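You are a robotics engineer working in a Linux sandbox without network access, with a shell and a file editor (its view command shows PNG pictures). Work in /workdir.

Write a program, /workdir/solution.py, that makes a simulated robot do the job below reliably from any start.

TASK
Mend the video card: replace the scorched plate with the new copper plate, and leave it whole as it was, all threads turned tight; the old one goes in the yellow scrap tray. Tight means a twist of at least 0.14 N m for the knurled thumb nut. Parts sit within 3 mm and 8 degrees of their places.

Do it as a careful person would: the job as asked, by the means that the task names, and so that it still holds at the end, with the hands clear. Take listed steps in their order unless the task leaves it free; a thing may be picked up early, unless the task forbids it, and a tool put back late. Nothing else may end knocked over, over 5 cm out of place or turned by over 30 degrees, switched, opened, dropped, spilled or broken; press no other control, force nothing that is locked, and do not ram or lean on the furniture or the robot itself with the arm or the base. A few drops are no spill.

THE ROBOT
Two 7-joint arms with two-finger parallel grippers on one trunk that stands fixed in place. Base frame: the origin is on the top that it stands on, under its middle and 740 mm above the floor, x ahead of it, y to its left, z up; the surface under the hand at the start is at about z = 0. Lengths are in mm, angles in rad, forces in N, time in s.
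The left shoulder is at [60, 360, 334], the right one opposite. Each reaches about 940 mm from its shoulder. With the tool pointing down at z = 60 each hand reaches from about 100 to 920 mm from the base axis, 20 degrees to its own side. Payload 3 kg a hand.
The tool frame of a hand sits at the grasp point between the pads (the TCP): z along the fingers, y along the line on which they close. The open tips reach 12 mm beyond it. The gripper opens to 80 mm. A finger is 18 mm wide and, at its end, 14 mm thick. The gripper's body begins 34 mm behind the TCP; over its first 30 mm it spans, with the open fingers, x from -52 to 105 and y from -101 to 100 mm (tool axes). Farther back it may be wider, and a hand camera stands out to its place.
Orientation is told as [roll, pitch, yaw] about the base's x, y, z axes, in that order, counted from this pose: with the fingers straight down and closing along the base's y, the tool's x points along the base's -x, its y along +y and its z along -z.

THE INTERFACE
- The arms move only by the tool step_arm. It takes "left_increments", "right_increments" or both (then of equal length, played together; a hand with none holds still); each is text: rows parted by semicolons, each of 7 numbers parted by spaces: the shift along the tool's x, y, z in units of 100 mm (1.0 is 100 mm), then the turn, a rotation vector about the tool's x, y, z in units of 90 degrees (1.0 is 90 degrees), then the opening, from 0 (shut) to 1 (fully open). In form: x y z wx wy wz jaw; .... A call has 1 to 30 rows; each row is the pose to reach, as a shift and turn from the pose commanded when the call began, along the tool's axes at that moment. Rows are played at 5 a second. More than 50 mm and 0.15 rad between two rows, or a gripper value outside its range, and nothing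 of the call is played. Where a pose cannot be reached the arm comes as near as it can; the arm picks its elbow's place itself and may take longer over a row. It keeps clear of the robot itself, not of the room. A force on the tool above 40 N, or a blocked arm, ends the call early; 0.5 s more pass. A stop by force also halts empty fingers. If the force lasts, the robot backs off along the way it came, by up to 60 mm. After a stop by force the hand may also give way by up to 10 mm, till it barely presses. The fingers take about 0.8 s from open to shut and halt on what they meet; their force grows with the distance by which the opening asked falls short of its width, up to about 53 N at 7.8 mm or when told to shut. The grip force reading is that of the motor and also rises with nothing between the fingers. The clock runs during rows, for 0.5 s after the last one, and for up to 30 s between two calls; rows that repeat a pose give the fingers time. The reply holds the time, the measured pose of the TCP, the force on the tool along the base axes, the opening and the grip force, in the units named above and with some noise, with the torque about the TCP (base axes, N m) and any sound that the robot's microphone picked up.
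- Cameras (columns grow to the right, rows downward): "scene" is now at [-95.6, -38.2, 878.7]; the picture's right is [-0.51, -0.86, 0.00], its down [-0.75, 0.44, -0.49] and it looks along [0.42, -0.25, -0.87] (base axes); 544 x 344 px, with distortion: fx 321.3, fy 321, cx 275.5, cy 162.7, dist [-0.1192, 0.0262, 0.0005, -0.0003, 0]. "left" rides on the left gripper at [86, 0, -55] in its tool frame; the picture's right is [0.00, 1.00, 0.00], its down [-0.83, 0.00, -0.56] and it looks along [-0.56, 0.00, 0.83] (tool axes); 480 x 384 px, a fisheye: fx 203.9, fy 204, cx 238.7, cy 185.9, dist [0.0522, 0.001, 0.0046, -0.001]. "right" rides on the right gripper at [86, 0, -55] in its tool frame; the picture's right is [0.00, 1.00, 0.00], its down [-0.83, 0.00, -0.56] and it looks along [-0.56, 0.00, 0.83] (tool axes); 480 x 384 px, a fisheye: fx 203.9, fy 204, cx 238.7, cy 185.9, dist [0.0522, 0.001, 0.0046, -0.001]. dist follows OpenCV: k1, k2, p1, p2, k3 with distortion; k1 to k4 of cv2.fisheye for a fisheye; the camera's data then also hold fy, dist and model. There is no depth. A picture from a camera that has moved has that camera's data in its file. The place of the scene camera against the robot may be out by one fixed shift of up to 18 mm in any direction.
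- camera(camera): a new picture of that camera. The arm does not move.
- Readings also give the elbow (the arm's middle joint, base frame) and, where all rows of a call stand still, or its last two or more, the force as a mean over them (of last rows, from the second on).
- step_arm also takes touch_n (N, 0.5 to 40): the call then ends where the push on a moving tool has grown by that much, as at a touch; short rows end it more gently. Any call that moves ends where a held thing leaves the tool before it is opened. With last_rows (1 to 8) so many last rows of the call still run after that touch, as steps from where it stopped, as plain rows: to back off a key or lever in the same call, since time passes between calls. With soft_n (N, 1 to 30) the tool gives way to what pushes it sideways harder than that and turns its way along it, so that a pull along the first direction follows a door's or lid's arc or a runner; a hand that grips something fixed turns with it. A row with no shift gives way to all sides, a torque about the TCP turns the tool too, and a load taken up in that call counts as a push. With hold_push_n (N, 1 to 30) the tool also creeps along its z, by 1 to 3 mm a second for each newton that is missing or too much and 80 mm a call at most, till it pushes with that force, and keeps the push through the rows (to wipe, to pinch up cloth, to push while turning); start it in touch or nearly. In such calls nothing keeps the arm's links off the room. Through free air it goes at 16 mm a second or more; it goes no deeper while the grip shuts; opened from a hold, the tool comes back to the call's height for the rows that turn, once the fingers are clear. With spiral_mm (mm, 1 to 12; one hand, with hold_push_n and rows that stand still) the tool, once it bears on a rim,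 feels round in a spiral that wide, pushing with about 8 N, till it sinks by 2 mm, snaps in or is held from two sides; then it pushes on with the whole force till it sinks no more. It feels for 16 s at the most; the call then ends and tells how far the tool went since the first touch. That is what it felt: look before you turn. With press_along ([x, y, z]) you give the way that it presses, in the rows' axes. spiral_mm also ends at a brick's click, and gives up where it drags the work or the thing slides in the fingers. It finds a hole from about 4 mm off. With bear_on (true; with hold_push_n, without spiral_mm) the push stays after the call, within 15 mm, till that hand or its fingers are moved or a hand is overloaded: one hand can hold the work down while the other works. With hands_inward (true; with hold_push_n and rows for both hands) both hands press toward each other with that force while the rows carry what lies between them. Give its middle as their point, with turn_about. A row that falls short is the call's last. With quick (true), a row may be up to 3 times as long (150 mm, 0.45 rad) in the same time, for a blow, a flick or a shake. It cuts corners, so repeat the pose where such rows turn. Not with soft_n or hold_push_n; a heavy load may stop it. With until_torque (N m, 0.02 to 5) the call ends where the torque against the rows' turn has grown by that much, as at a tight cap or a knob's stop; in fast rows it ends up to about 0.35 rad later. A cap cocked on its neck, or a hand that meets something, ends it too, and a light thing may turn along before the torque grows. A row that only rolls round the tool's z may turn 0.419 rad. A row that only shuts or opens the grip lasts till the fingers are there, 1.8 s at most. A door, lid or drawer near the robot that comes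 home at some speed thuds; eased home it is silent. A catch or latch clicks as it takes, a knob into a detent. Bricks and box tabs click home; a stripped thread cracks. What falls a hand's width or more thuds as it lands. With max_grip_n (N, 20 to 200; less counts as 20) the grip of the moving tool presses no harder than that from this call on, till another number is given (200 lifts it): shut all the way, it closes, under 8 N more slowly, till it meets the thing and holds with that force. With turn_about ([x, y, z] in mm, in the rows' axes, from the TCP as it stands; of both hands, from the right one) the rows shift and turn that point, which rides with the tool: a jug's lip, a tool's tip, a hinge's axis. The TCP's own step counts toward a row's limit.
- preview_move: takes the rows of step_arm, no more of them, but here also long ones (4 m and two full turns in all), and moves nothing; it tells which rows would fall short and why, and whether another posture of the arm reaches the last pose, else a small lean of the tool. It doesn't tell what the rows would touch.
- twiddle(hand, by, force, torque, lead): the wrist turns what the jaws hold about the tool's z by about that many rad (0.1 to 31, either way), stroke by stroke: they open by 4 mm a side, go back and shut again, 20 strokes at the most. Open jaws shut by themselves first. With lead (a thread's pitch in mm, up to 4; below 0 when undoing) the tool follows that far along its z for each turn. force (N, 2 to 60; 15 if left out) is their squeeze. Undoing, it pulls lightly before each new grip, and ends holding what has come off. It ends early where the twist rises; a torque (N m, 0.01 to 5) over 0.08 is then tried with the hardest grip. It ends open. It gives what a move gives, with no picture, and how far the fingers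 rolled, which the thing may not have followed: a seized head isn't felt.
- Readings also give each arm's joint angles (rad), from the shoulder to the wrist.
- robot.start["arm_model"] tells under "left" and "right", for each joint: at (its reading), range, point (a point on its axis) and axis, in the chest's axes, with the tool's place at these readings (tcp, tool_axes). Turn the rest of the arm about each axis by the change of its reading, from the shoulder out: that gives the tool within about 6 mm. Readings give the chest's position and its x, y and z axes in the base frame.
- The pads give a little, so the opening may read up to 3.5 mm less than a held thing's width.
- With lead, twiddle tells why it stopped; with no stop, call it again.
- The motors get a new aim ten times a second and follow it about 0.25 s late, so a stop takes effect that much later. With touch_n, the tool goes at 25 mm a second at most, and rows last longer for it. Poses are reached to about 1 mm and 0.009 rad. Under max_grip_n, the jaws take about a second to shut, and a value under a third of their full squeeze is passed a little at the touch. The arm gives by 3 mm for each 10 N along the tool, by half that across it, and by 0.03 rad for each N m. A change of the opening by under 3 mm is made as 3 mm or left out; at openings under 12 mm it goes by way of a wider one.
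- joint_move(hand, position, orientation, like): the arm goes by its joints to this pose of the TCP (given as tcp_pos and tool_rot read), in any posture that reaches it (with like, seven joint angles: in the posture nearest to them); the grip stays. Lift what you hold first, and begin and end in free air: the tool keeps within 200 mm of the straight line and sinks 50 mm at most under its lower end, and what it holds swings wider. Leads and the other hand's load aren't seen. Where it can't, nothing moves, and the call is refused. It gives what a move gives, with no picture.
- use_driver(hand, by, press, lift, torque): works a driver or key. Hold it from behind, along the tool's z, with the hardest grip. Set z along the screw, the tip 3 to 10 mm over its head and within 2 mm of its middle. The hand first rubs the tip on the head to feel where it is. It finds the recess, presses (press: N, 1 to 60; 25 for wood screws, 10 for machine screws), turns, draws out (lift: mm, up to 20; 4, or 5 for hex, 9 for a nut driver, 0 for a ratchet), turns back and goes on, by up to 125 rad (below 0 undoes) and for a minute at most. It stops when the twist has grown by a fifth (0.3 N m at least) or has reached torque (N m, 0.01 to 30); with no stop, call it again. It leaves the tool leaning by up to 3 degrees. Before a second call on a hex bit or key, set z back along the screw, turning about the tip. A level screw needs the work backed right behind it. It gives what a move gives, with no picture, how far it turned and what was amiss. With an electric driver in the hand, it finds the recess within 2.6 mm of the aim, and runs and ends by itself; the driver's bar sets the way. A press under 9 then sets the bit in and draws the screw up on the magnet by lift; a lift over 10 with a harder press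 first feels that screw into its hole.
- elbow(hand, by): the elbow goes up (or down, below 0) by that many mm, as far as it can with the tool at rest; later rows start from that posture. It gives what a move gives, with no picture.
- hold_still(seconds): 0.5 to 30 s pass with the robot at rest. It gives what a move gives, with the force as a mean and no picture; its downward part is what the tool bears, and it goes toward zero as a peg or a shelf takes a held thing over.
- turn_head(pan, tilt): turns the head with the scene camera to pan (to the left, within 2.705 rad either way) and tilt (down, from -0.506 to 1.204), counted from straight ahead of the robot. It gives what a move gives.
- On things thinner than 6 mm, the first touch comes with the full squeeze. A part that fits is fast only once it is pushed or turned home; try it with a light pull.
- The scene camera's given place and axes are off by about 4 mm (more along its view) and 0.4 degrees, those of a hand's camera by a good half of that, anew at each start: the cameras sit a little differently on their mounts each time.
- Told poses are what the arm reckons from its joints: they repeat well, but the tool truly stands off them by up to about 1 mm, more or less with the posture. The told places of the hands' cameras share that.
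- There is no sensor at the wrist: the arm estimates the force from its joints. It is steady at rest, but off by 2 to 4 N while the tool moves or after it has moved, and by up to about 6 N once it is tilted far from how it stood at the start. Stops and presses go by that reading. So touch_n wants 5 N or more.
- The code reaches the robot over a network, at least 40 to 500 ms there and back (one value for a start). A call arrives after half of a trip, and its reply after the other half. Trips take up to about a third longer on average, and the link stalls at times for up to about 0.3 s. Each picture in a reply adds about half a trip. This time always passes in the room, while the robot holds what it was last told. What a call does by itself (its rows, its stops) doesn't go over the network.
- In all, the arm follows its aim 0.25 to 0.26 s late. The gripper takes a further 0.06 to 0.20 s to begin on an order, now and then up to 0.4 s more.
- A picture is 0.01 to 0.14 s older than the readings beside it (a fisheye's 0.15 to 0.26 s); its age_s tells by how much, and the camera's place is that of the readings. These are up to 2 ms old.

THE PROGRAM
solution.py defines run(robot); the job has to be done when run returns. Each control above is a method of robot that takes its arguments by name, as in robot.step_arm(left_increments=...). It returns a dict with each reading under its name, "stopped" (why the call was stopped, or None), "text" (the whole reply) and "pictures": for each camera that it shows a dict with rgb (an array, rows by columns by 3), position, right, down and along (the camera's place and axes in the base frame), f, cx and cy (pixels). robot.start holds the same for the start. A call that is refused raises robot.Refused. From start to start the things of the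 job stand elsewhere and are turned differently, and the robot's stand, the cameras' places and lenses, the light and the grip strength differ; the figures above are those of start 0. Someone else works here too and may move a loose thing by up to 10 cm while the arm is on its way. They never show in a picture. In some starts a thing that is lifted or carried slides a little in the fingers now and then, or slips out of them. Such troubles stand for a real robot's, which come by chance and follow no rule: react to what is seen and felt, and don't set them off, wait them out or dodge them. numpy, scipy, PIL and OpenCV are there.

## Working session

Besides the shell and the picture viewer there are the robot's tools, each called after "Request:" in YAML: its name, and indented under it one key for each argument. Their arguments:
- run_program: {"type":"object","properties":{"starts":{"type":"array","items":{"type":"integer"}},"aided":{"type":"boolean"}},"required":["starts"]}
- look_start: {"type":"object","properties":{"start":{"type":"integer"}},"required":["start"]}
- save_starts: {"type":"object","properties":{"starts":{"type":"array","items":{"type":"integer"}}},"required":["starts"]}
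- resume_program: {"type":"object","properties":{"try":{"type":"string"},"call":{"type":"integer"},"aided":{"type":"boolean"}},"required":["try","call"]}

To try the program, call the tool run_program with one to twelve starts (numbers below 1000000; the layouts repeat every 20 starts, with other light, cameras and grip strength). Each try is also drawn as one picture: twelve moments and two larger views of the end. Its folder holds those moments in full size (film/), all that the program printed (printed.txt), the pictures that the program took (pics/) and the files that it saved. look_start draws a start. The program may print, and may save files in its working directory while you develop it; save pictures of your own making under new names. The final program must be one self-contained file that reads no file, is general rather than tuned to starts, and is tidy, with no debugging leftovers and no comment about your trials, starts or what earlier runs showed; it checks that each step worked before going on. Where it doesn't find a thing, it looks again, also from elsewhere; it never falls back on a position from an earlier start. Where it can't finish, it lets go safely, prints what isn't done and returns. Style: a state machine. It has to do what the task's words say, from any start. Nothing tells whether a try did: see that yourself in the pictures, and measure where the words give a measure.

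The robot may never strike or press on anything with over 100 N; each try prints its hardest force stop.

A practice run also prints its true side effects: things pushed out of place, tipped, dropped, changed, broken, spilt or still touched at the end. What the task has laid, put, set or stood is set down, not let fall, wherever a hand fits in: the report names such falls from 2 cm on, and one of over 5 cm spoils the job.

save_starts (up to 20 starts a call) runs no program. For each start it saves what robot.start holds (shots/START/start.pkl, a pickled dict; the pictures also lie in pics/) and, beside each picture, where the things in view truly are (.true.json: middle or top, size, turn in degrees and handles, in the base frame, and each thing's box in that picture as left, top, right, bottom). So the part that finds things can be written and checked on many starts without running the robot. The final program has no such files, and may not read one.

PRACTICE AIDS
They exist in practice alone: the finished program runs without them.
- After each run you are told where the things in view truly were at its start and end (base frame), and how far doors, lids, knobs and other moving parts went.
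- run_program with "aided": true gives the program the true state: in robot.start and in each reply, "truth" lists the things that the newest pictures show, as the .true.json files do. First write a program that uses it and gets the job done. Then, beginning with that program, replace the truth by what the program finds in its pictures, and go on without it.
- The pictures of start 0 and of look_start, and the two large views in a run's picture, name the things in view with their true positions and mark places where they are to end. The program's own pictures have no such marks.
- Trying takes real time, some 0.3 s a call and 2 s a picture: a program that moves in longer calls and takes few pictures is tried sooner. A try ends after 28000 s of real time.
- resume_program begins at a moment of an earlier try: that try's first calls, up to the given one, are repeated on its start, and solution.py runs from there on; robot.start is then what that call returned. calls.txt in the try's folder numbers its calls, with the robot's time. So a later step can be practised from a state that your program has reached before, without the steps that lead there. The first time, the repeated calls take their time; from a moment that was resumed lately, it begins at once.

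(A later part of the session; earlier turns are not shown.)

Request:
run_program:
  starts: [0,1,2,3,4,5,7,8,12,19,78,66]
  aided: true

```text
start 0: the program ran to its end; ended at 785 s after 309 calls; force stops 1, the hardest at 40 N; side effects: none; picture: runs/031_start0/film.png
truly, at the start (base frame, mm): copper plate middle [193.0, -496.0, 16.0], turned -67.0 degrees; wide heat sink middle [245.0, -280.0, 30.0], turned -90.0 degrees; card fan middle [245.0, -247.0, 42.0], turned -90.0 degrees; card fan middle [245.0, -313.0, 42.0], turned -90.0 degrees; fan shroud middle [245.0, -280.0, 37.0], turned -90.0 degrees; knurled thumb nut middle [245.0, -194.0, 64.0], turned -90.0 degrees; knurled thumb nut middle [245.0, -366.0, 64.0], turned -90.0 degrees; yellow scrap tray top [366.0, -568.0, 4.0], turned 90.0 degrees; video card leaflet middle [575.0, -270.0, 133.0], turned -100.0 degrees; yellow scrap tray middle [366.0, -568.0, 12.0], turned -90.0 degrees; plate holder middle [209.0, -532.0, 7.0], turned -67.0 degrees; white keycap middle [339.0, 192.0, 6.0], turned -83.0 degrees; red keycap middle [285.0, 189.0, 6.0], turned -94.0 degrees; yellow keycap middle [341.0, 241.0, 6.0], turned -84.0 degrees
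truly, at the end (base frame, mm): copper plate middle [193.0, -496.0, 16.0], turned -67.0 degrees; wide heat sink middle [314.0, -282.0, 17.0], turned -90.0 degrees; card fan middle [318.0, -249.0, 29.0], turned -90.0 degrees; card fan middle [318.0, -315.0, 29.0], turned -90.0 degrees; fan shroud middle [202.0, -40.0, 15.0], turned -149.0 degrees; knurled thumb nut middle [276.0, -101.0, 12.0], turned -8.0 degrees; knurled thumb nut middle [351.0, -445.0, 12.0], turned -15.0 degrees; scorched plate middle [245.0, -280.0, 17.0], turned -90.0 degrees; yellow scrap tray top [366.0, -568.0, 4.0], turned 90.0 degrees
Trouble at "take the shroud and the heat sink off": the shroud slipped out of the fingers.
Trouble at "take the shroud and the heat sink off": the heat sink slipped out of the fingers.
Trouble at "take the shroud and the heat sink off": the fingers met something at the heat sink.
Trouble at "take the shroud and the heat sink off": the fingers met something at the heat sink.
Trouble at "take the shroud and the heat sink off": the fingers met something at the heat sink.
Trouble at "take the shroud and the heat sink off": the fingers met something at the heat sink.
Not done: take the shroud and the heat sink off; put the scorched plate in the tray; fit the copper plate; put the heat sink and the shroud back; put the thumb nuts back; turn the thumb nuts tight; check the card.
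end t785 calls 309

start 1: the program ran to its end; ended at 932 s after 435 calls; force stops 0; side effects: none; picture: runs/031_start1/film.png
truly, at the start (base frame, mm): copper plate middle [211.0, -490.0, 16.0], turned -105.0 degrees; wide heat sink middle [245.0, -280.0, 30.0], turned -90.0 degrees; card fan middle [245.0, -247.0, 42.0], turned -90.0 degrees; card fan middle [245.0, -313.0, 42.0], turned -90.0 degrees; fan shroud middle [245.0, -280.0, 37.0], turned -90.0 degrees; knurled thumb nut middle [245.0, -194.0, 64.0], turned -90.0 degrees; knurled thumb nut middle [245.0, -366.0, 64.0], turned -90.0 degrees; yellow scrap tray top [366.0, -568.0, 4.0], turned 90.0 degrees; video card leaflet middle [540.0, -227.0, 133.0], turned -98.0 degrees; yellow scrap tray middle [366.0, -568.0, 12.0], turned -90.0 degrees; plate holder middle [201.0, -527.0, 7.0], turned -105.0 degrees; white keycap middle [339.0, 192.0, 6.0], turned -83.0 degrees; red keycap middle [285.0, 189.0, 6.0], turned -94.0 degrees; yellow keycap middle [341.0, 241.0, 6.0], turned -84.0 degrees
truly, at the end (base frame, mm): wide heat sink middle [245.0, -279.0, 30.0], turned -90.0 degrees; card fan middle [245.0, -246.0, 42.0], turned -89.0 degrees; card fan middle [245.0, -312.0, 42.0], turned -90.0 degrees; fan shroud middle [322.0, -277.0, 15.0], turned -91.0 degrees; knurled thumb nut middle [139.0, -116.0, 12.0], turned -98.0 degrees; knurled thumb nut middle [318.0, -463.0, 12.0], turned -45.0 degrees; video card leaflet middle [540.0, -227.0, 133.0], turned -98.0 degrees; plate holder middle [201.0, -527.0, 7.0], turned -105.0 degrees; yellow scrap tray middle [366.0, -568.0, 12.0], turned -90.0 degrees
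Trouble at "put the heat sink and the shroud back": the shroud slipped out of the fingers.
Trouble at "put the heat sink and the shroud back": the fingers met something at the shroud.
Trouble at "put the heat sink and the shroud back": the fingers met something at the shroud.
Trouble at "put the heat sink and the shroud back": the fingers met something at the shroud.
Trouble at "put the heat sink and the shroud back": the fingers met something at the shroud.
Not done: put the heat sink and the shroud back; put the thumb nuts back; turn the thumb nuts tight; check the card.
end t932 calls 435

start 2: the program ran to its end; ended at 1603 s after 658 calls; force stops 0; side effects: none; picture: runs/031_start2/film.png
truly, at the start (base frame, mm): copper plate middle [218.0, -487.0, 16.0], turned -87.0 degrees; wide heat sink middle [245.0, -280.0, 30.0], turned -90.0 degrees; card fan middle [245.0, -247.0, 42.0], turned -90.0 degrees; card fan middle [245.0, -313.0, 42.0], turned -90.0 degrees; fan shroud middle [245.0, -280.0, 37.0], turned -90.0 degrees; knurled thumb nut middle [245.0, -194.0, 64.0], turned -90.0 degrees; knurled thumb nut middle [245.0, -366.0, 64.0], turned -90.0 degrees; yellow scrap tray top [366.0, -568.0, 4.0], turned 90.0 degrees; yellow scrap tray middle [366.0, -568.0, 12.0], turned -90.0 degrees; video card leaflet middle [576.0, -216.0, 133.0], turned -107.0 degrees; plate holder middle [219.0, -526.0, 7.0], turned -87.0 degrees
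truly, at the end (base frame, mm): wide heat sink middle [245.0, -280.0, 30.0], turned -90.0 degrees; card fan middle [245.0, -247.0, 42.0], turned -90.0 degrees; card fan middle [244.0, -313.0, 42.0], turned -90.0 degrees; fan shroud middle [245.0, -280.0, 37.0], turned -91.0 degrees; knurled thumb nut middle [245.0, -194.0, 64.0], turned -146.0 degrees; knurled thumb nut middle [245.0, -366.0, 64.0], turned 85.0 degrees; scorched plate middle [366.0, -569.0, 7.0], turned -90.0 degrees; yellow scrap tray top [366.0, -568.0, 4.0], turned 90.0 degrees
Trouble at "put the scorched plate in the tray": the scorched plate slipped out of the fingers.
Trouble at "put the thumb nuts back": the fingers met something at the second nut.
Trouble at "put the thumb nuts back": the fingers met something at the second nut.
The second nut is tight with 0.31 N m.
The first nut is tight with 0.26 N m.
The card is mended.
end t1603 calls 658

start 3: the program ran to its end; ended at 1397 s after 658 calls; force stops 0; side effects: none; picture: runs/031_start3/film.png
truly, at the start (base frame, mm): copper plate middle [219.0, -485.0, 16.0], turned -101.0 degrees; wide heat sink middle [245.0, -280.0, 30.0], turned -90.0 degrees; card fan middle [245.0, -247.0, 42.0], turned -90.0 degrees; card fan middle [245.0, -313.0, 42.0], turned -90.0 degrees; fan shroud middle [245.0, -280.0, 37.0], turned -90.0 degrees; knurled thumb nut middle [245.0, -194.0, 64.0], turned -90.0 degrees; knurled thumb nut middle [245.0, -366.0, 64.0], turned -90.0 degrees; yellow scrap tray top [366.0, -568.0, 4.0], turned 90.0 degrees; yellow scrap tray middle [366.0, -568.0, 12.0], turned -90.0 degrees; video card leaflet middle [553.0, -391.0, 133.0], turned -95.0 degrees; plate holder middle [211.0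, -523.0, 7.0], turned -101.0 degrees
truly, at the end (base frame, mm): copper plate middle [267.0, -348.0, 32.0], turned -92.0 degrees; wide heat sink middle [365.0, -297.0, 10.0], turned -90.0 degrees; card fan middle [366.0, -264.0, 22.0], turned -90.0 degrees; card fan middle [365.0, -330.0, 22.0], turned -90.0 degrees; fan shroud middle [188.0, -41.0, 15.0], turned -150.0 degrees; knurled thumb nut middle [275.0, -102.0, 12.0], turned -7.0 degrees; knurled thumb nut middle [245.0, -672.0, 12.0], turned -75.0 degrees; scorched plate middle [365.0, -567.0, 7.0], turned -45.0 degrees; yellow scrap tray top [366.0, -568.0, 4.0], turned 90.0 degrees
Trouble at "take the shroud and the heat sink off": the hand did not get to its place.
Trouble at "put the scorched plate in the tray": the scorched plate slipped out of the fingers.
Trouble at "fit the copper plate": the copper plate slipped out of the fingers.
Trouble at "fit the copper plate": the arm found no way.
Trouble at "put things right after a trouble": the copper plate is not to be seen.
Trouble at "put things right after a trouble": the copper plate is not to be seen.
Trouble at "put things right after a trouble": the copper plate is not to be seen.
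Not done: fit the copper plate; put the heat sink and the shroud back; put the thumb nuts back; turn the thumb nuts tight; check the card.
end t1397 calls 658

start 4: the program ran to its end; ended at 1045 s after 351 calls; force stops 0; side effects: none; picture: runs/031_start4/film.png
truly, at the start (base frame, mm): copper plate middle [104.0, 174.0, 16.0], turned -163.0 degrees; wide heat sink middle [258.0, 194.0, 30.0], turned -135.0 degrees; card fan middle [281.0, 218.0, 42.0], turned -135.0 degrees; card fan middle [235.0, 171.0, 42.0], turned -135.0 degrees; fan shroud middle [258.0, 194.0, 37.0], turned -135.0 degrees; knurled thumb nut middle [319.0, 255.0, 64.0], turned -135.0 degrees; knurled thumb nut middle [197.0, 134.0, 64.0], turned -135.0 degrees; yellow scrap tray top [140.0, -95.0, 4.0], turned 45.0 degrees; video card leaflet middle [454.0, 43.0, 133.0], turned -154.0 degrees; green keycap middle [584.0, 533.0, 6.0], turned -49.0 degrees; red keycap middle [618.0, 498.0, 6.0], turned -139.0 degrees; purple keycap middle [621.0, 574.0, 6.0], turned -135.0 degrees; white keycap middle [659.0, 462.0, 6.0], turned -128.0 degrees; orange keycap middle [657.0, 534.0, 6.0], turned -49.0 degrees; black keycap middle [659.0, 606.0, 6.0], turned -140.0 degrees; yellow keycap middle [694.0, 494.0, 6.0], turned -129.0 degrees
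truly, at the end (base frame, mm): copper plate middle [104.0, 174.0, 16.0], turned -163.0 degrees; wide heat sink middle [258.0, 194.0, 30.0], turned -135.0 degrees; card fan middle [282.0, 218.0, 42.0], turned -135.0 degrees; card fan middle [235.0, 171.0, 42.0], turned -135.0 degrees; fan shroud middle [428.0, 386.0, 15.0], turned -75.0 degrees; knurled thumb nut middle [225.0, 566.0, 12.0], turned -30.0 degrees; knurled thumb nut middle [343.0, 365.0, 12.0], turned -21.0 degrees; yellow scrap tray top [140.0, -95.0, 4.0], turned 45.0 degrees
Trouble at "take the shroud and the heat sink off": the heat sink slipped out of the fingers.
Trouble at "put things right after a trouble": the heat sink is not to be seen.
Trouble at "put things right after a trouble": the heat sink is not to be seen.
Trouble at "put things right after a trouble": the heat sink is not to be seen.
Trouble at "put things right after a trouble": the heat sink is not to be seen.
Not done: take the shroud and the heat sink off; put the scorched plate in the tray; fit the copper plate; put the heat sink and the shroud back; put the thumb nuts back; turn the thumb nuts tight; check the card.
end t1045 calls 351

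start 5: the program ran to its end; ended at 1218 s after 485 calls; force stops 2, the hardest at 40 N; side effects: none; picture: runs/031_start5/film.png
truly, at the start (base frame, mm): copper plate middle [92.0, -108.0, 16.0], turned -87.0 degrees; wide heat sink middle [195.0, 70.0, 30.0], turned -90.0 degrees; card fan middle [195.0, 103.0, 42.0], turned -90.0 degrees; card fan middle [195.0, 37.0, 42.0], turned -90.0 degrees; fan shroud middle [195.0, 70.0, 37.0], turned -90.0 degrees; knurled thumb nut middle [195.0, 156.0, 64.0], turned -90.0 degrees; knurled thumb nut middle [195.0, -16.0, 64.0], turned -90.0 degrees; yellow scrap tray top [316.0, -218.0, 4.0], turned 90.0 degrees; video card leaflet middle [548.0, 99.0, 133.0], turned -81.0 degrees; yellow scrap tray middle [316.0, -218.0, 12.0], turned -90.0 degrees
truly, at the end (base frame, mm): wide heat sink middle [194.0, 71.0, 30.0], turned -90.0 degrees; card fan middle [194.0, 104.0, 42.0], turned -90.0 degrees; card fan middle [194.0, 38.0, 42.0], turned -90.0 degrees; fan shroud middle [195.0, 70.0, 38.0], turned -90.0 degrees; knurled thumb nut middle [195.0, 156.0, 63.0], turned 132.0 degrees; knurled thumb nut middle [256.0, -40.0, 9.0], turned 29.0 degrees; scorched plate middle [316.0, -218.0, 7.0], turned -90.0 degrees; yellow scrap tray top [316.0, -218.0, 4.0], turned 90.0 degrees; shortcut keypad middle [195.0, 770.0, 15.0], turned -90.0 degrees
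Trouble at "take the thumb nuts off": the first nut slipped out of the fingers.
Trouble at "take the shroud and the heat sink off": the heat sink slipped out of the fingers.
Trouble at "put the heat sink and the shroud back": the heat sink does not go into its place.
The second nut is tight with 0.20 N m.
Trouble at "put the thumb nuts back": the fingers met something at the first nut.
Trouble at "put the thumb nuts back": the fingers met something at the first nut.
Trouble at "put the thumb nuts back": the fingers met something at the first nut.
Trouble at "put the thumb nuts back": the fingers met something at the first nut.
Trouble at "put the thumb nuts back": the fingers met something at the first nut.
Not done: put the thumb nuts back; turn the thumb nuts tight; check the card.
end t1217 calls 485

start 7: the program ran to its end; ended at 1240 s after 615 calls; force stops 1, the hardest at 42 N; side effects: none; picture: runs/031_start7/film.png
truly, at the start (base frame, mm): copper plate middle [172.0, -136.0, 16.0], turned -95.0 degrees; wide heat sink middle [195.0, 70.0, 30.0], turned -90.0 degrees; card fan middle [195.0, 103.0, 42.0], turned -90.0 degrees; card fan middle [195.0, 37.0, 42.0], turned -90.0 degrees; fan shroud middle [195.0, 70.0, 37.0], turned -90.0 degrees; knurled thumb nut middle [195.0, 156.0, 64.0], turned -90.0 degrees; knurled thumb nut middle [195.0, -16.0, 64.0], turned -90.0 degrees; yellow scrap tray top [316.0, -218.0, 4.0], turned 90.0 degrees; video card leaflet middle [541.0, 123.0, 133.0], turned -77.0 degrees; yellow scrap tray middle [316.0, -218.0, 12.0], turned -90.0 degrees; screen care kit leaflet middle [901.0, 60.0, 133.0], turned 90.0 degrees
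truly, at the end (base frame, mm): wide heat sink middle [195.0, 70.0, 30.0], turned -90.0 degrees; card fan middle [195.0, 103.0, 42.0], turned -90.0 degrees; card fan middle [195.0, 38.0, 42.0], turned -90.0 degrees; fan shroud middle [195.0, 70.0, 38.0], turned -90.0 degrees; knurled thumb nut middle [113.0, 38.0, 9.0], turned -102.0 degrees; knurled thumb nut middle [252.0, -53.0, 12.0], turned 8.0 degrees; scorched plate middle [318.0, -217.0, 7.0], turned -90.0 degrees; yellow scrap tray top [316.0, -218.0, 4.0], turned 90.0 degrees; shortcut keypad middle [195.0, 770.0, 15.0], turned -90.0 degrees
Trouble at "take the thumb nuts off": the first nut slipped out of the fingers.
Trouble at "put the heat sink and the shroud back": the heat sink does not go into its place.
Trouble at "put the heat sink and the shroud back": the shroud slipped out of the fingers.
Trouble at "put the heat sink and the shroud back": the fingers met something at the shroud.
Trouble at "put the heat sink and the shroud back": the fingers met something at the shroud.
Trouble at "put the heat sink and the shroud back": the fingers met something at the shroud.
Trouble at "put the thumb nuts back": the second nut slipped out of the fingers.
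Trouble at "put the thumb nuts back": the arm found no way.
Trouble at "put the thumb nuts back": the arm found no way.
Trouble at "put the thumb nuts back": the arm found no way.
Trouble at "put the thumb nuts back": the arm found no way.
Not done: put the thumb nuts back; turn the thumb nuts tight; check the card.
end t1239 calls 615

start 8: the program ran to its end; ended at 665 s after 334 calls; force stops 0; side effects: none; picture: runs/031_start8/film.png
truly, at the start (base frame, mm): copper plate middle [191.0, -140.0, 16.0], turned -86.0 degrees; wide heat sink middle [195.0, 70.0, 30.0], turned -90.0 degrees; card fan middle [195.0, 103.0, 42.0], turned -90.0 degrees; card fan middle [195.0, 37.0, 42.0], turned -90.0 degrees; fan shroud middle [195.0, 70.0, 37.0], turned -90.0 degrees; knurled thumb nut middle [195.0, 156.0, 64.0], turned -90.0 degrees; knurled thumb nut middle [195.0, -16.0, 64.0], turned -90.0 degrees; yellow scrap tray top [316.0, -218.0, 4.0], turned 90.0 degrees; video card leaflet middle [538.0, 162.0, 133.0], turned -86.0 degrees; screen care kit leaflet middle [901.0, 60.0, 133.0], turned 90.0 degrees; yellow scrap tray middle [316.0, -218.0, 12.0], turned -90.0 degrees
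truly, at the end (base frame, mm): copper plate middle [195.0, 70.0, 17.0], turned -90.0 degrees; wide heat sink middle [275.0, 61.0, 10.0], turned -91.0 degrees; card fan middle [276.0, 94.0, 22.0], turned -91.0 degrees; card fan middle [274.0, 28.0, 22.0], turned -91.0 degrees; fan shroud middle [316.0, 295.0, 15.0], turned -90.0 degrees; knurled thumb nut middle [99.0, 148.0, 12.0], turned -29.0 degrees; knurled thumb nut middle [315.0, -95.0, 12.0], turned -12.0 degrees; scorched plate middle [314.0, -217.0, 7.0], turned -90.0 degrees; yellow scrap tray top [316.0, -218.0, 4.0], turned 90.0 degrees; shortcut keypad middle [195.0, 770.0, 15.0], turned -90.0 degrees
Trouble at "take the thumb nuts off": the second nut slipped out of the fingers.
Trouble at "put the heat sink and the shroud back": the heat sink slipped out of the fingers.
Trouble at "put the heat sink and the shroud back": the fingers met something at the heat sink.
Trouble at "put the heat sink and the shroud back": the fingers met something at the heat sink.
Trouble at "put the heat sink and the shroud back": the fingers met something at the heat sink.
Trouble at "put the heat sink and the shroud back": the fingers met something at the heat sink.
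Not done: put the heat sink and the shroud back; put the thumb nuts back; turn the thumb nuts tight; check the card.
end t665 calls 334

start 12: the program ran to its end; ended at 642 s after 325 calls; force stops 0; side effects: none; picture: runs/031_start12/film.png
truly, at the start (base frame, mm): copper plate middle [171.0, -115.0, 16.0], turned -104.0 degrees; wide heat sink middle [195.0, 70.0, 30.0], turned -90.0 degrees; card fan middle [195.0, 103.0, 42.0], turned -90.0 degrees; card fan middle [195.0, 37.0, 42.0], turned -90.0 degrees; fan shroud middle [195.0, 70.0, 37.0], turned -90.0 degrees; knurled thumb nut middle [195.0, 156.0, 64.0], turned -90.0 degrees; knurled thumb nut middle [195.0, -16.0, 64.0], turned -90.0 degrees; yellow scrap tray top [316.0, -218.0, 4.0], turned 90.0 degrees; video card leaflet middle [544.0, 78.0, 133.0], turned -81.0 degrees; yellow scrap tray middle [316.0, -218.0, 12.0], turned -90.0 degrees
truly, at the end (base frame, mm): 
Trouble at "take the shroud and the heat sink off": the shroud slipped out of the fingers.
Trouble at "put things right after a trouble": the shroud is not to be seen.
Trouble at "put things right after a trouble": the shroud is not to be seen.
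Trouble at "put things right after a trouble": the shroud is not to be seen.
Trouble at "put things right after a trouble": the shroud is not to be seen.
Not done: take the shroud and the heat sink off; put the scorched plate in the tray; fit the copper plate; put the heat sink and the shroud back; put the thumb nuts back; turn the thumb nuts tight; check the card.
end t642 calls 325

start 19: the program ran to its end; ended at 1068 s after 499 calls; force stops 3, the hardest at 51 N; side effects: none; picture: runs/031_start19/film.png
truly, at the start (base frame, mm): copper plate middle [113.0, -136.0, 16.0], turned -91.0 degrees; wide heat sink middle [195.0, -30.0, 30.0], turned -90.0 degrees; card fan middle [195.0, 3.0, 42.0], turned -90.0 degrees; card fan middle [195.0, -63.0, 42.0], turned -90.0 degrees; fan shroud middle [195.0, -30.0, 37.0], turned -90.0 degrees; knurled thumb nut middle [195.0, 56.0, 64.0], turned -90.0 degrees; knurled thumb nut middle [195.0, -116.0, 64.0], turned -90.0 degrees; yellow scrap tray top [316.0, -318.0, 4.0], turned 90.0 degrees; video card leaflet middle [551.0, -3.0, 133.0], turned -96.0 degrees; screen care kit leaflet middle [901.0, -40.0, 133.0], turned 90.0 degrees; yellow scrap tray middle [316.0, -318.0, 12.0], turned -90.0 degrees
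truly, at the end (base frame, mm): wide heat sink middle [195.0, -30.0, 30.0], turned -91.0 degrees; card fan middle [195.0, 3.0, 42.0], turned -90.0 degrees; card fan middle [194.0, -63.0, 42.0], turned -91.0 degrees; fan shroud middle [194.0, -30.0, 37.0], turned -90.0 degrees; knurled thumb nut middle [195.0, 56.0, 64.0], turned -52.0 degrees; knurled thumb nut middle [195.0, -116.0, 64.0], turned 167.0 degrees; scorched plate middle [317.0, -317.0, 7.0], turned -90.0 degrees; yellow scrap tray top [316.0, -318.0, 4.0], turned 90.0 degrees
Trouble at "take the thumb nuts off": the first nut slipped out of the fingers.
Trouble at "put the heat sink and the shroud back": the heat sink slipped out of the fingers.
The second nut is tight with 0.20 N m.
The first nut is tight with 0.32 N m.
The card is mended.
end t1068 calls 499

start 78: the program ran to its end; ended at 1736 s after 729 calls; force stops 0; side effects: none; picture: runs/031_start78/film.png
truly, at the start (base frame, mm): copper plate middle [179.0, -531.0, 16.0], turned -99.0 degrees; wide heat sink middle [245.0, -330.0, 30.0], turned -90.0 degrees; card fan middle [245.0, -297.0, 42.0], turned -90.0 degrees; card fan middle [245.0, -363.0, 42.0], turned -90.0 degrees; fan shroud middle [245.0, -330.0, 37.0], turned -90.0 degrees; knurled thumb nut middle [245.0, -244.0, 64.0], turned -90.0 degrees; knurled thumb nut middle [245.0, -416.0, 64.0], turned -90.0 degrees; yellow scrap tray top [366.0, -618.0, 4.0], turned 90.0 degrees; video card leaflet middle [457.0, -316.0, 133.0], turned -77.0 degrees; yellow scrap tray middle [366.0, -618.0, 12.0], turned -90.0 degrees; plate holder middle [173.0, -570.0, 7.0], turned -99.0 degrees
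truly, at the end (base frame, mm): wide heat sink middle [244.0, -330.0, 30.0], turned -90.0 degrees; card fan middle [245.0, -297.0, 42.0], turned -90.0 degrees; card fan middle [245.0, -363.0, 42.0], turned -90.0 degrees; fan shroud middle [244.0, -329.0, 37.0], turned -90.0 degrees; knurled thumb nut middle [245.0, -244.0, 64.0], turned -100.0 degrees; knurled thumb nut middle [245.0, -416.0, 64.0], turned 66.0 degrees; scorched plate middle [364.0, -619.0, 7.0], turned -180.0 degrees; yellow scrap tray top [366.0, -618.0, 4.0], turned 90.0 degrees
Trouble at "put the heat sink and the shroud back": the shroud does not go into its place.
The second nut is tight with 0.21 N m.
Trouble at "put the thumb nuts back": the first nut is not where it was.
Trouble at "put the thumb nuts back": the first nut slid in the fingers.
The first nut is tight with 0.35 N m.
The card is mended.
end t1736 calls 729

start 66: the program ran to its end; ended at 976 s after 537 calls; force stops 0; side effects: none; picture: runs/031_start66/film.png
truly, at the start (base frame, mm): copper plate middle [77.0, 213.0, 16.0], turned -127.0 degrees; wide heat sink middle [258.0, 194.0, 30.0], turned -135.0 degrees; card fan middle [281.0, 218.0, 42.0], turned -135.0 degrees; card fan middle [235.0, 171.0, 42.0], turned -135.0 degrees; fan shroud middle [258.0, 194.0, 37.0], turned -135.0 degrees; knurled thumb nut middle [319.0, 255.0, 64.0], turned -135.0 degrees; knurled thumb nut middle [197.0, 134.0, 64.0], turned -135.0 degrees; yellow scrap tray top [140.0, -95.0, 4.0], turned 45.0 degrees; video card leaflet middle [465.0, 48.0, 133.0], turned -136.0 degrees; screen care kit leaflet middle [750.0, -312.0, 133.0], turned 45.0 degrees; green keycap middle [584.0, 533.0, 6.0], turned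 -49.0 degrees; red keycap middle [618.0, 498.0, 6.0], turned -139.0 degrees; purple keycap middle [621.0, 574.0, 6.0], turned -135.0 degrees; white keycap middle [659.0, 462.0, 6.0], turned -128.0 degrees
truly, at the end (base frame, mm): copper plate middle [77.0, 213.0, 16.0], turned -127.0 degrees; wide heat sink middle [282.0, 513.0, 10.0], turned -105.0 degrees; card fan middle [290.0, 545.0, 22.0], turned -105.0 degrees; card fan middle [273.0, 481.0, 22.0], turned -105.0 degrees; fan shroud middle [397.0, 480.0, 15.0], turned -105.0 degrees; knurled thumb nut middle [355.0, 354.0, 12.0], turned -98.0 degrees; knurled thumb nut middle [183.0, 15.0, 12.0], turned -50.0 degrees; scorched plate middle [136.0, -92.0, 7.0], turned 135.0 degrees; yellow scrap tray top [140.0, -95.0, 4.0], turned 45.0 degrees
Trouble at "fit the copper plate": the arm found no way.
Trouble at "put things right after a trouble": the copper plate is not to be seen.
Trouble at "fit the copper plate": the copper plate is not where it was.
Trouble at "fit the copper plate": the arm found no way.
Trouble at "fit the copper plate": the arm found no way.
Not done: fit the copper plate; put the heat sink and the shroud back; put the thumb nuts back; turn the thumb nuts tight; check the card.
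end t976 calls 537
```

```bash
cd /workdir; tail -4 tmp/d15.txt | cut -c1-200; for s in 0 1 2 3 4 5 7 8 12 19 78 66; do echo "--- $s"; grep -n "practice drop\|left the tool" runs/031_start$s/trace.txt | sed 's/F \[.*stopped/ stopped/' | cut -c1-190; done
```

```text
15 right TIGHTEN_NUT1 F+ hops 13 slack 12 58s stroke 0.8 tilt 0.00 
15 right SET_NUT0 first nut TROUBLE the arm found no way HIGH 697s
15 left SET_NUT0 first nut TROUBLE the arm found no way HIGH 35s
15 right SET_NUT0 first nut TROUBLE the arm found no way HIGH 425s
--- 0
189:   #161 t459 r rows19  [236.1, -192.2, 107.0] [-0.005, -0.002, 1.244]  stopped in row 6 (right hand): the held thing left the tool; the commanded pose is now the measured one
270:PRINT practice drop at row 4 of 11
--- 1
348:PRINT practice drop at row 7 of 11
--- 2
254:PRINT practice drop at row 1 of 23
--- 3
298:   #242 t592 r rows6 {'touch_n': 14, 'max_grip_n': 200} [245.1, -279.0, 52.9] [0.0, 0.197, 1.576]  stopped in row 6 (right hand): the held thing left the tool; the commanded pose is now 
434:PRINT practice drop at row 11 of 19
--- 4
180:PRINT practice drop at row 0 of 19
--- 5
84:PRINT practice drop at row 7 of 13
536:   #157 t392 l rows15  [353.5, -1.8, 55.4] [0.0, 0.15, -1.566]  stopped in row 13 (left hand): the held thing left the tool; the commanded pose is now the measured one
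--- 7
85:   #69 t142 l rows13  [271.7, -66.8, 68.7] [0.004, 0.0, 0.487]  stopped in row 8 (left hand): the held thing left the tool; the commanded pose is now the measured one
784:   #270 t537 l rows19  [256.7, 185.4, 104.1] [-0.002, 0.003, 1.565]  stopped in row 10 (left hand): the held thing left the tool; the commanded pose is now the measured one
1043:PRINT practice drop at row 6 of 11
--- 8
132:   #110 t255 l rows11  [75.4, 145.5, 53.6] [-0.005, 0.002, 2.873]  stopped in row 10 (left hand): the held thing left the tool; the commanded pose is now the measured one
610:PRINT practice drop at row 4 of 11
--- 12
153:PRINT practice drop at row 4 of 19
--- 19
89:PRINT practice drop at row 0 of 13
757:   #256 t534 r rows9 {'touch_n': 14, 'max_grip_n': 200} [330.4, -28.8, 54.6] [-0.001, 0.149, 1.574]  stopped in row 8 (right hand): the held thing left the tool; the commanded pose is no
--- 78
--- 66
```

```bash
cd /workdir; for d in runs/02[0-9]_start*; do n=$(grep -c "left the tool" $d/trace.txt 2>/dev/null); e=$(grep "^==" $d/trace.txt 2>/dev/null | tail -1 | cut -c1-40); echo "$(basename $d) $n $e"; done | column -c 200
```

```text
bash: column: command not found
```

```bash
cd /workdir; for d in runs/02[0-9]_start*; do [ -f $d/trace.txt ] || continue; n=$(grep -c "left the tool" $d/trace.txt); e=$(grep "^==" $d/trace.txt | tail -1 | cut -d' ' -f2); echo -n "$(basename $d):$n:$e  "; done; echo; for s in 0 1 8 7; do echo "--- $s"; grep -n "^==\|PRINT\|touch_n': 7\|fit S.* 1 " runs/031_start$s/trace.txt | grep -B4 -m1 "fingers met" | cut -c1-260; done; echo; grep -B6 -m1 "fingers met" runs/031_start5/trace.txt | cut -c1-260; grep -B6 -m1 "fingers met" runs/031_start2/trace.txt | cut -c1-260
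```

```text
020_start0:0:  021_start0:0:  022_start0:0:FIT_NEW_PLATE  022_start5:0:PARK_NUT  023_start0:0:INSPECT  023_start5:0:RECOVER  024_start9:0:SURVEY  025_start13:0:UNDO_NUT  025_start19:0:TIGHTEN_NUT  025_start5:0:SET_NUT  025_start6:1:RECOVER  026_start20:0:SEAT_COOLER  026_start23:1:INSPECT  026_start24:1:SCRAP_OLD_PLATE  026_start28:0:INSPECT  026_start29:0:INSPECT  026_start31:0:SCRAP_OLD_PLATE  026_start33:0:PARK_NUT  026_start36:0:UNDO_NUT  026_start37:0:SCRAP_OLD_PLATE  026_start38:0:PARK_COOLER  026_start39:0:INSPECT  026_start47:0:INSPECT  027_start0:0:SURVEY  027_start1:0:SURVEY  027_start11:0:SURVEY  027_start13:0:SURVEY  027_start14:0:SURVEY  027_start17:0:SURVEY  027_start18:0:SURVEY  027_start2:0:SURVEY  028_start31:0:probe  029_start40:0:INSPECT  029_start41:0:INSPECT  029_start44:0:INSPECT  029_start45:0:INSPECT  029_start51:0:INSPECT  029_start53:0:INSPECT  029_start54:0:INSPECT  029_start56:0:INSPECT  029_start57:0:INSPECT  029_start58:0:PARK_COOLER  029_start59:1:RECOVER  
--- 0
273:== RECOVER heat sink right t547
315:== PARK_COOLER heat sink right t578
321:  fit SINK 1 [ 319.93 -282.49   34.73  -12.92   12.89  -89.45] q0.87 moved [-0.24  0.42  0.    0.   -0.   -0.05]
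323:   #234 t618 r rows11 {'touch_n': 7} [317.0, -282.7, 27.9] [0.286, 0.141, 1.615] F [-1.0, -0.3, 1.2] Mz -0.07 w 79.6 [ 0.63  0.2  -0.28  2.88  0.02  0.38 -1.27]  stops so far: 1, the hardest at 40 N | stopped in row 11 (right hand): the force on the tool c
324:PRINT Trouble at "take the shroud and the heat sink off": the fingers met something at the heat sink.
--- 1
351:== RECOVER shroud right t687
402:== SEAT_COOLER shroud right t737
412:  fit SHROUD 1 [ 321.92 -277.41   29.     -0.     -0.    -90.88] q0.93 moved [-0.78 -0.24  0.    0.   -0.   -0.06]
414:   #330 t760 r rows9 {'touch_n': 7} [322.2, -277.4, 59.3] [0.047, 0.143, 1.567] F [0.2, -2.0, 3.1] Mz 0.15 w 79.9 [-1.96 -0.53  2.19  2.55 -2.42 -0.46  1.18]  stopped in row 2 (right hand): the force on the tool changed by as much as was asked; the command
415:PRINT Trouble at "put the heat sink and the shroud back": the fingers met something at the shroud.
--- 8
613:== RECOVER heat sink left t451
667:== SEAT_COOLER heat sink left t474
676:  fit SINK 1 [275.09  61.9   28.    -0.    -0.   -91.45] q0.89 moved [-0.53 -0.28  0.    0.   -0.   -0.03]
678:   #246 t517 l rows11 {'touch_n': 7} [275.1, 61.8, 25.1] [0.002, 0.148, 1.548] F [-0.4, -0.9, 1.0] Mz 0.01 w 79.7 [ 0.51  0.52  0.54  2.38  2.38 -0.25  0.11]  stopped in row 10 (left hand): the force on the tool changed by as much as was asked; the command
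679:PRINT Trouble at "put the heat sink and the shroud back": the fingers met something at the heat sink.
--- 7
786:== RECOVER shroud left t537
826:== SEAT_COOLER shroud left t566
834:  fit SHROUD 1 [263.18 200.02  29.     0.     0.   -67.71] q0.92 moved [-0.22  0.13  0.    0.    0.    0.18]
836:   #300 t583 l rows7 {'touch_n': 7} [263.1, 200.0, 30.9] [0.004, 0.002, 1.955] F [0.5, 1.6, 0.4] Mz -0.05 w 80.0 [ 0.87  0.36 -0.44  2.69 -2.25 -0.2  -1.61]  stops so far: 1, the hardest at 42 N | stopped in row 7 (left hand): the force on the tool changed
837:PRINT Trouble at "put the heat sink and the shroud back": the fingers met something at the shroud.

   #381 t922 l joint_move  [253.6, -37.3, 114.7] [-0.003, 0.0, -1.063] F [-2.2, -0.3, -1.9] Mz 0.07 w 31.9 [ 0.13  0.22  0.92  2.58 -0.39  0.46  0.33] dev 0.02 
   #383 t924 l rows6  [253.6, -36.9, 43.4] [-0.005, 0.0, -1.06] F [-1.9, -2.9, -1.4] Mz 0.11 w 38.0 [ 0.4   0.44  0.58  2.52 -0.75  0.34  0.6 ]  
   #384 picture 52 nut [195.0, 156.0, 63.0] y132.0 t0; nut [256.0, -40.0, 9.0] y29.0 t90
  fit LYING_NUT 1 [254.95 -39.     9.25  -0.     0.   119.92] q0.68 moved [-1.94 -0.36 -0.    0.    0.    0.56]
   #385 t926 l rows1  [255.4, -38.7, 31.4] [-0.005, 0.0, -1.049] F [-3.3, -1.4, -0.8] Mz 0.07 w 38.0 [ 0.43  0.47  0.54  2.49 -0.79  0.33  0.64]  
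   #386 t928 l rows6 {'touch_n': 7} [254.5, -38.5, 17.3] [-0.005, 0.0, -1.051] F [0.3, -4.6, -1.1] Mz -0.12 w 38.0 [ 0.48  0.51  0.48  2.47 -0.84  0.3   0.68]  stops so far: 1, the hardest at 40 N | stopped in row 6 (left hand): the force on the tool passed it
PRINT Trouble at "put the thumb nuts back": the fingers met something at the first nut.
   #366 t833 r joint_move  [276.2, -101.5, 114.9] [-0.002, -0.005, -0.529] F [-0.1, -1.1, 1.4] Mz -0.36 w 79.9 [ 0.35  0.32  0.63  2.38  2.76 -0.54 -1.32] dev 0.05 
   #368 t835 r rows5  [275.9, -101.3, 57.6] [-0.002, -0.004, -0.525] F [0.1, 0.2, 1.6] Mz 0.03 w 38.4 [ 0.5   0.45  0.5   2.38  2.59 -0.42 -1.14]  
   #369 picture 45 nut [277.0, -101.0, 12.0] y-8.0 t0; nut [245.0, -674.0, 12.0] y-75.0 t0
  fit NUT 1 [ 278.04 -102.01   24.     -0.      0.    119.97] q1.00 moved [-1.74 -1.21  0.   -0.    0.   -0.  ]
   #370 t837 r rows1  [275.9, -100.9, 46.1] [-0.002, -0.004, -0.525] F [-0.1, 0.3, 0.8] Mz 0.1 w 38.4 [ 0.54  0.48  0.47  2.37  2.56 -0.4  -1.11]  
   #371 t840 r rows9 {'touch_n': 7} [275.9, -100.9, 18.2] [-0.003, -0.005, -0.527] F [0.4, -0.4, 0.5] Mz -0.13 w 38.4 [ 0.63  0.54  0.39  2.36  2.5  -0.34 -1.03]  stopped in row 9 (right hand): the force on the tool changed by as much as was asked; the command
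PRINT Trouble at "put the thumb nuts back": the fingers met something at the second nut.
```

```bash
cd /workdir; for s in 4 12 3 0; do echo "--- $s"; awk '/practice drop/{p=1} p' runs/031_start$s/trace.txt | grep "picture\|PRINT" | head -6 | cut -c1-230; done; echo 66;  awk '/FIT_NEW/{p=1} p' runs/031_start66/trace.txt | grep "picture\|PRINT\|^==\|plans" | head -42 | cut -c1-130
```

```text
--- 4
PRINT practice drop at row 0 of 19
PRINT Trouble at "take the shroud and the heat sink off": the heat sink slipped out of the fingers.
   #155 picture 20 sink [258.0, 194.0, 30.0] y-135.0 t0; fan [282.0, 218.0, 42.0] y-135.0 t0; fan [235.0, 171.0, 42.0] y-135.0 t0; shroud [428.0, 386.0, 15.0] y-75.0 t0
   #160 picture 21 sink [258.0, 194.0, 30.0] y-135.0 t0; fan [282.0, 218.0, 42.0] y-135.0 t0; fan [235.0, 171.0, 42.0] y-135.0 t0; shroud [428.0, 386.0, 15.0] y-75.0 t0
   #164 picture 22 sink [258.0, 194.0, 30.0] y-135.0 t0; fan [282.0, 218.0, 42.0] y-135.0 t0; fan [235.0, 171.0, 42.0] y-135.0 t0; shroud [428.0, 386.0, 15.0] y-75.0 t0
   #169 picture 23 sink [258.0, 194.0, 30.0] y-135.0 t0; fan [282.0, 218.0, 42.0] y-135.0 t0; fan [235.0, 171.0, 42.0] y-135.0 t0; shroud [428.0, 386.0, 15.0] y-75.0 t0
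--- 12
PRINT practice drop at row 4 of 19
PRINT Trouble at "take the shroud and the heat sink off": the shroud slipped out of the fingers.
   #133 picture 17 
   #136 picture 18 
   #139 picture 19 
   #143 picture 20 
--- 3
PRINT practice drop at row 11 of 19
PRINT Trouble at "fit the copper plate": the copper plate slipped out of the fingers.
   #317 picture 35 copper [267.0, -348.0, 32.0] y-92.0 t90
   #331 picture 36 copper [267.0, -348.0, 32.0] y-92.0 t90
PRINT Trouble at "fit the copper plate": the arm found no way.
   #341 picture 37 copper [267.0, -348.0, 32.0] y-92.0 t90
--- 0
PRINT practice drop at row 4 of 11
PRINT Trouble at "take the shroud and the heat sink off": the heat sink slipped out of the fingers.
   #217 picture 22 sink [314.0, -282.0, 17.0] y-90.0 t16; fan [318.0, -249.0, 29.0] y-90.0 t16; fan [318.0, -315.0, 29.0] y-90.0 t16; shroud [202.0, -40.0, 15.0] y-149.0 t0
   #220 picture 23 sink [314.0, -282.0, 17.0] y-90.0 t16; fan [318.0, -249.0, 29.0] y-90.0 t16; fan [318.0, -315.0, 29.0] y-90.0 t16; shroud [202.0, -40.0, 15.0] y-149.0 t0
   #224 picture 24 sink [314.0, -282.0, 17.0] y-90.0 t16; fan [318.0, -249.0, 29.0] y-90.0 t16; fan [318.0, -315.0, 29.0] y-90.0 t16; shroud [202.0, -40.0, 15.0] y-149.0 t0
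   #227 picture 25 sink [314.0, -282.0, 17.0] y-90.0 t16; fan [318.0, -249.0, 29.0] y-90.0 t16; fan [318.0, -315.0, 29.0] y-90.0 t16; shroud [202.0, -40.0, 15.0] y-149.0 t0
66
== FIT_NEW_PLATE copper plate left t371
  plans 0 0.1s
  plans 0 0.1s
PRINT Trouble at "fit the copper plate": the arm found no way.
== RECOVER copper plate left t371
  plans 177 0.1s [ 0.6  -0.27  0.72  2.87 -2.77 -0.51 -0.81] slack 5.5
   #185 picture 25 copper [77.0, 213.0, 16.0] y-127.0 t0
   #191 picture 26 copper [77.0, 213.0, 16.0] y-127.0 t0
   #199 picture 27 copper [77.0, 213.0, 16.0] y-127.0 t0
  plans 124 0.1s [ 0.75 -1.33  0.61  2.89  0.59  1.54 -1.33] slack 22.0
   #211 picture 28 copper [77.0, 213.0, 16.0] y-127.0 t0
   #214 picture 29 copper [77.0, 213.0, 16.0] y-127.0 t0
   #218 picture 30 copper [77.0, 213.0, 16.0] y-127.0 t0
   #221 picture 31 copper [77.0, 213.0, 16.0] y-127.0 t0
  plans 161 0.1s [ 0.61 -0.27  0.71  2.87 -2.77 -0.51 -0.69] slack 5.7
   #233 picture 32 copper [77.0, 213.0, 16.0] y-127.0 t0
   #239 picture 33 copper [77.0, 213.0, 16.0] y-127.0 t0
   #247 picture 34 copper [77.0, 213.0, 16.0] y-127.0 t0
  plans 72 0.0s [ 0.49 -0.3  -0.93  2.84 -0.49  0.53 -1.21] slack 30.6
   #255 picture 35 copper [77.0, 213.0, 16.0] y-127.0 t0
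   #258 picture 36 copper [77.0, 213.0, 16.0] y-127.0 t0
   #262 picture 37 copper [77.0, 213.0, 16.0] y-127.0 t0
   #265 picture 38 copper [77.0, 213.0, 16.0] y-127.0 t0
  plans 72 0.0s [ 1.09 -1.05 -0.35  2.88 -0.32  1.3   1.47] slack 24.0
   #270 picture 39 copper [77.0, 213.0, 16.0] y-127.0 t0
   #273 picture 40 copper [77.0, 213.0, 16.0] y-127.0 t0
   #276 picture 41 copper [77.0, 213.0, 16.0] y-127.0 t0
   #279 picture 42 copper [77.0, 213.0, 16.0] y-127.0 t0
  plans 104 0.1s [ 0.65 -0.27  0.71  2.87 -2.78 -0.51 -0.41] slack 5.9
   #289 picture 43 copper [77.0, 213.0, 16.0] y-127.0 t0
   #295 picture 44 copper [77.0, 213.0, 16.0] y-127.0 t0
  plans 72 0.0s [ 0.49 -0.32 -0.89  2.87 -0.49  0.53 -0.93] slack 26.1
   #303 picture 45 copper [77.0, 213.0, 16.0] y-127.0 t0
   #306 picture 46 copper [77.0, 213.0, 16.0] y-127.0 t0
   #310 picture 47 copper [77.0, 213.0, 16.0] y-127.0 t0
   #313 picture 48 copper [77.0, 213.0, 16.0] y-127.0 t0
PRINT Trouble at "put things right after a trouble": the copper plate is not to be seen.
== RECOVER copper plate left t604
  plans 175 0.1s [ 0.36 -0.25  0.77  2.85 -2.78 -0.51  0.35] slack 5.4
   #322 picture 49 copper [77.0, 213.0, 16.0] y-127.0 t0
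   #326 picture 50 copper [77.0, 213.0, 16.0] y-127.0 t0
   #332 picture 51 copper [77.0, 213.0, 16.0] y-127.0 t0
```

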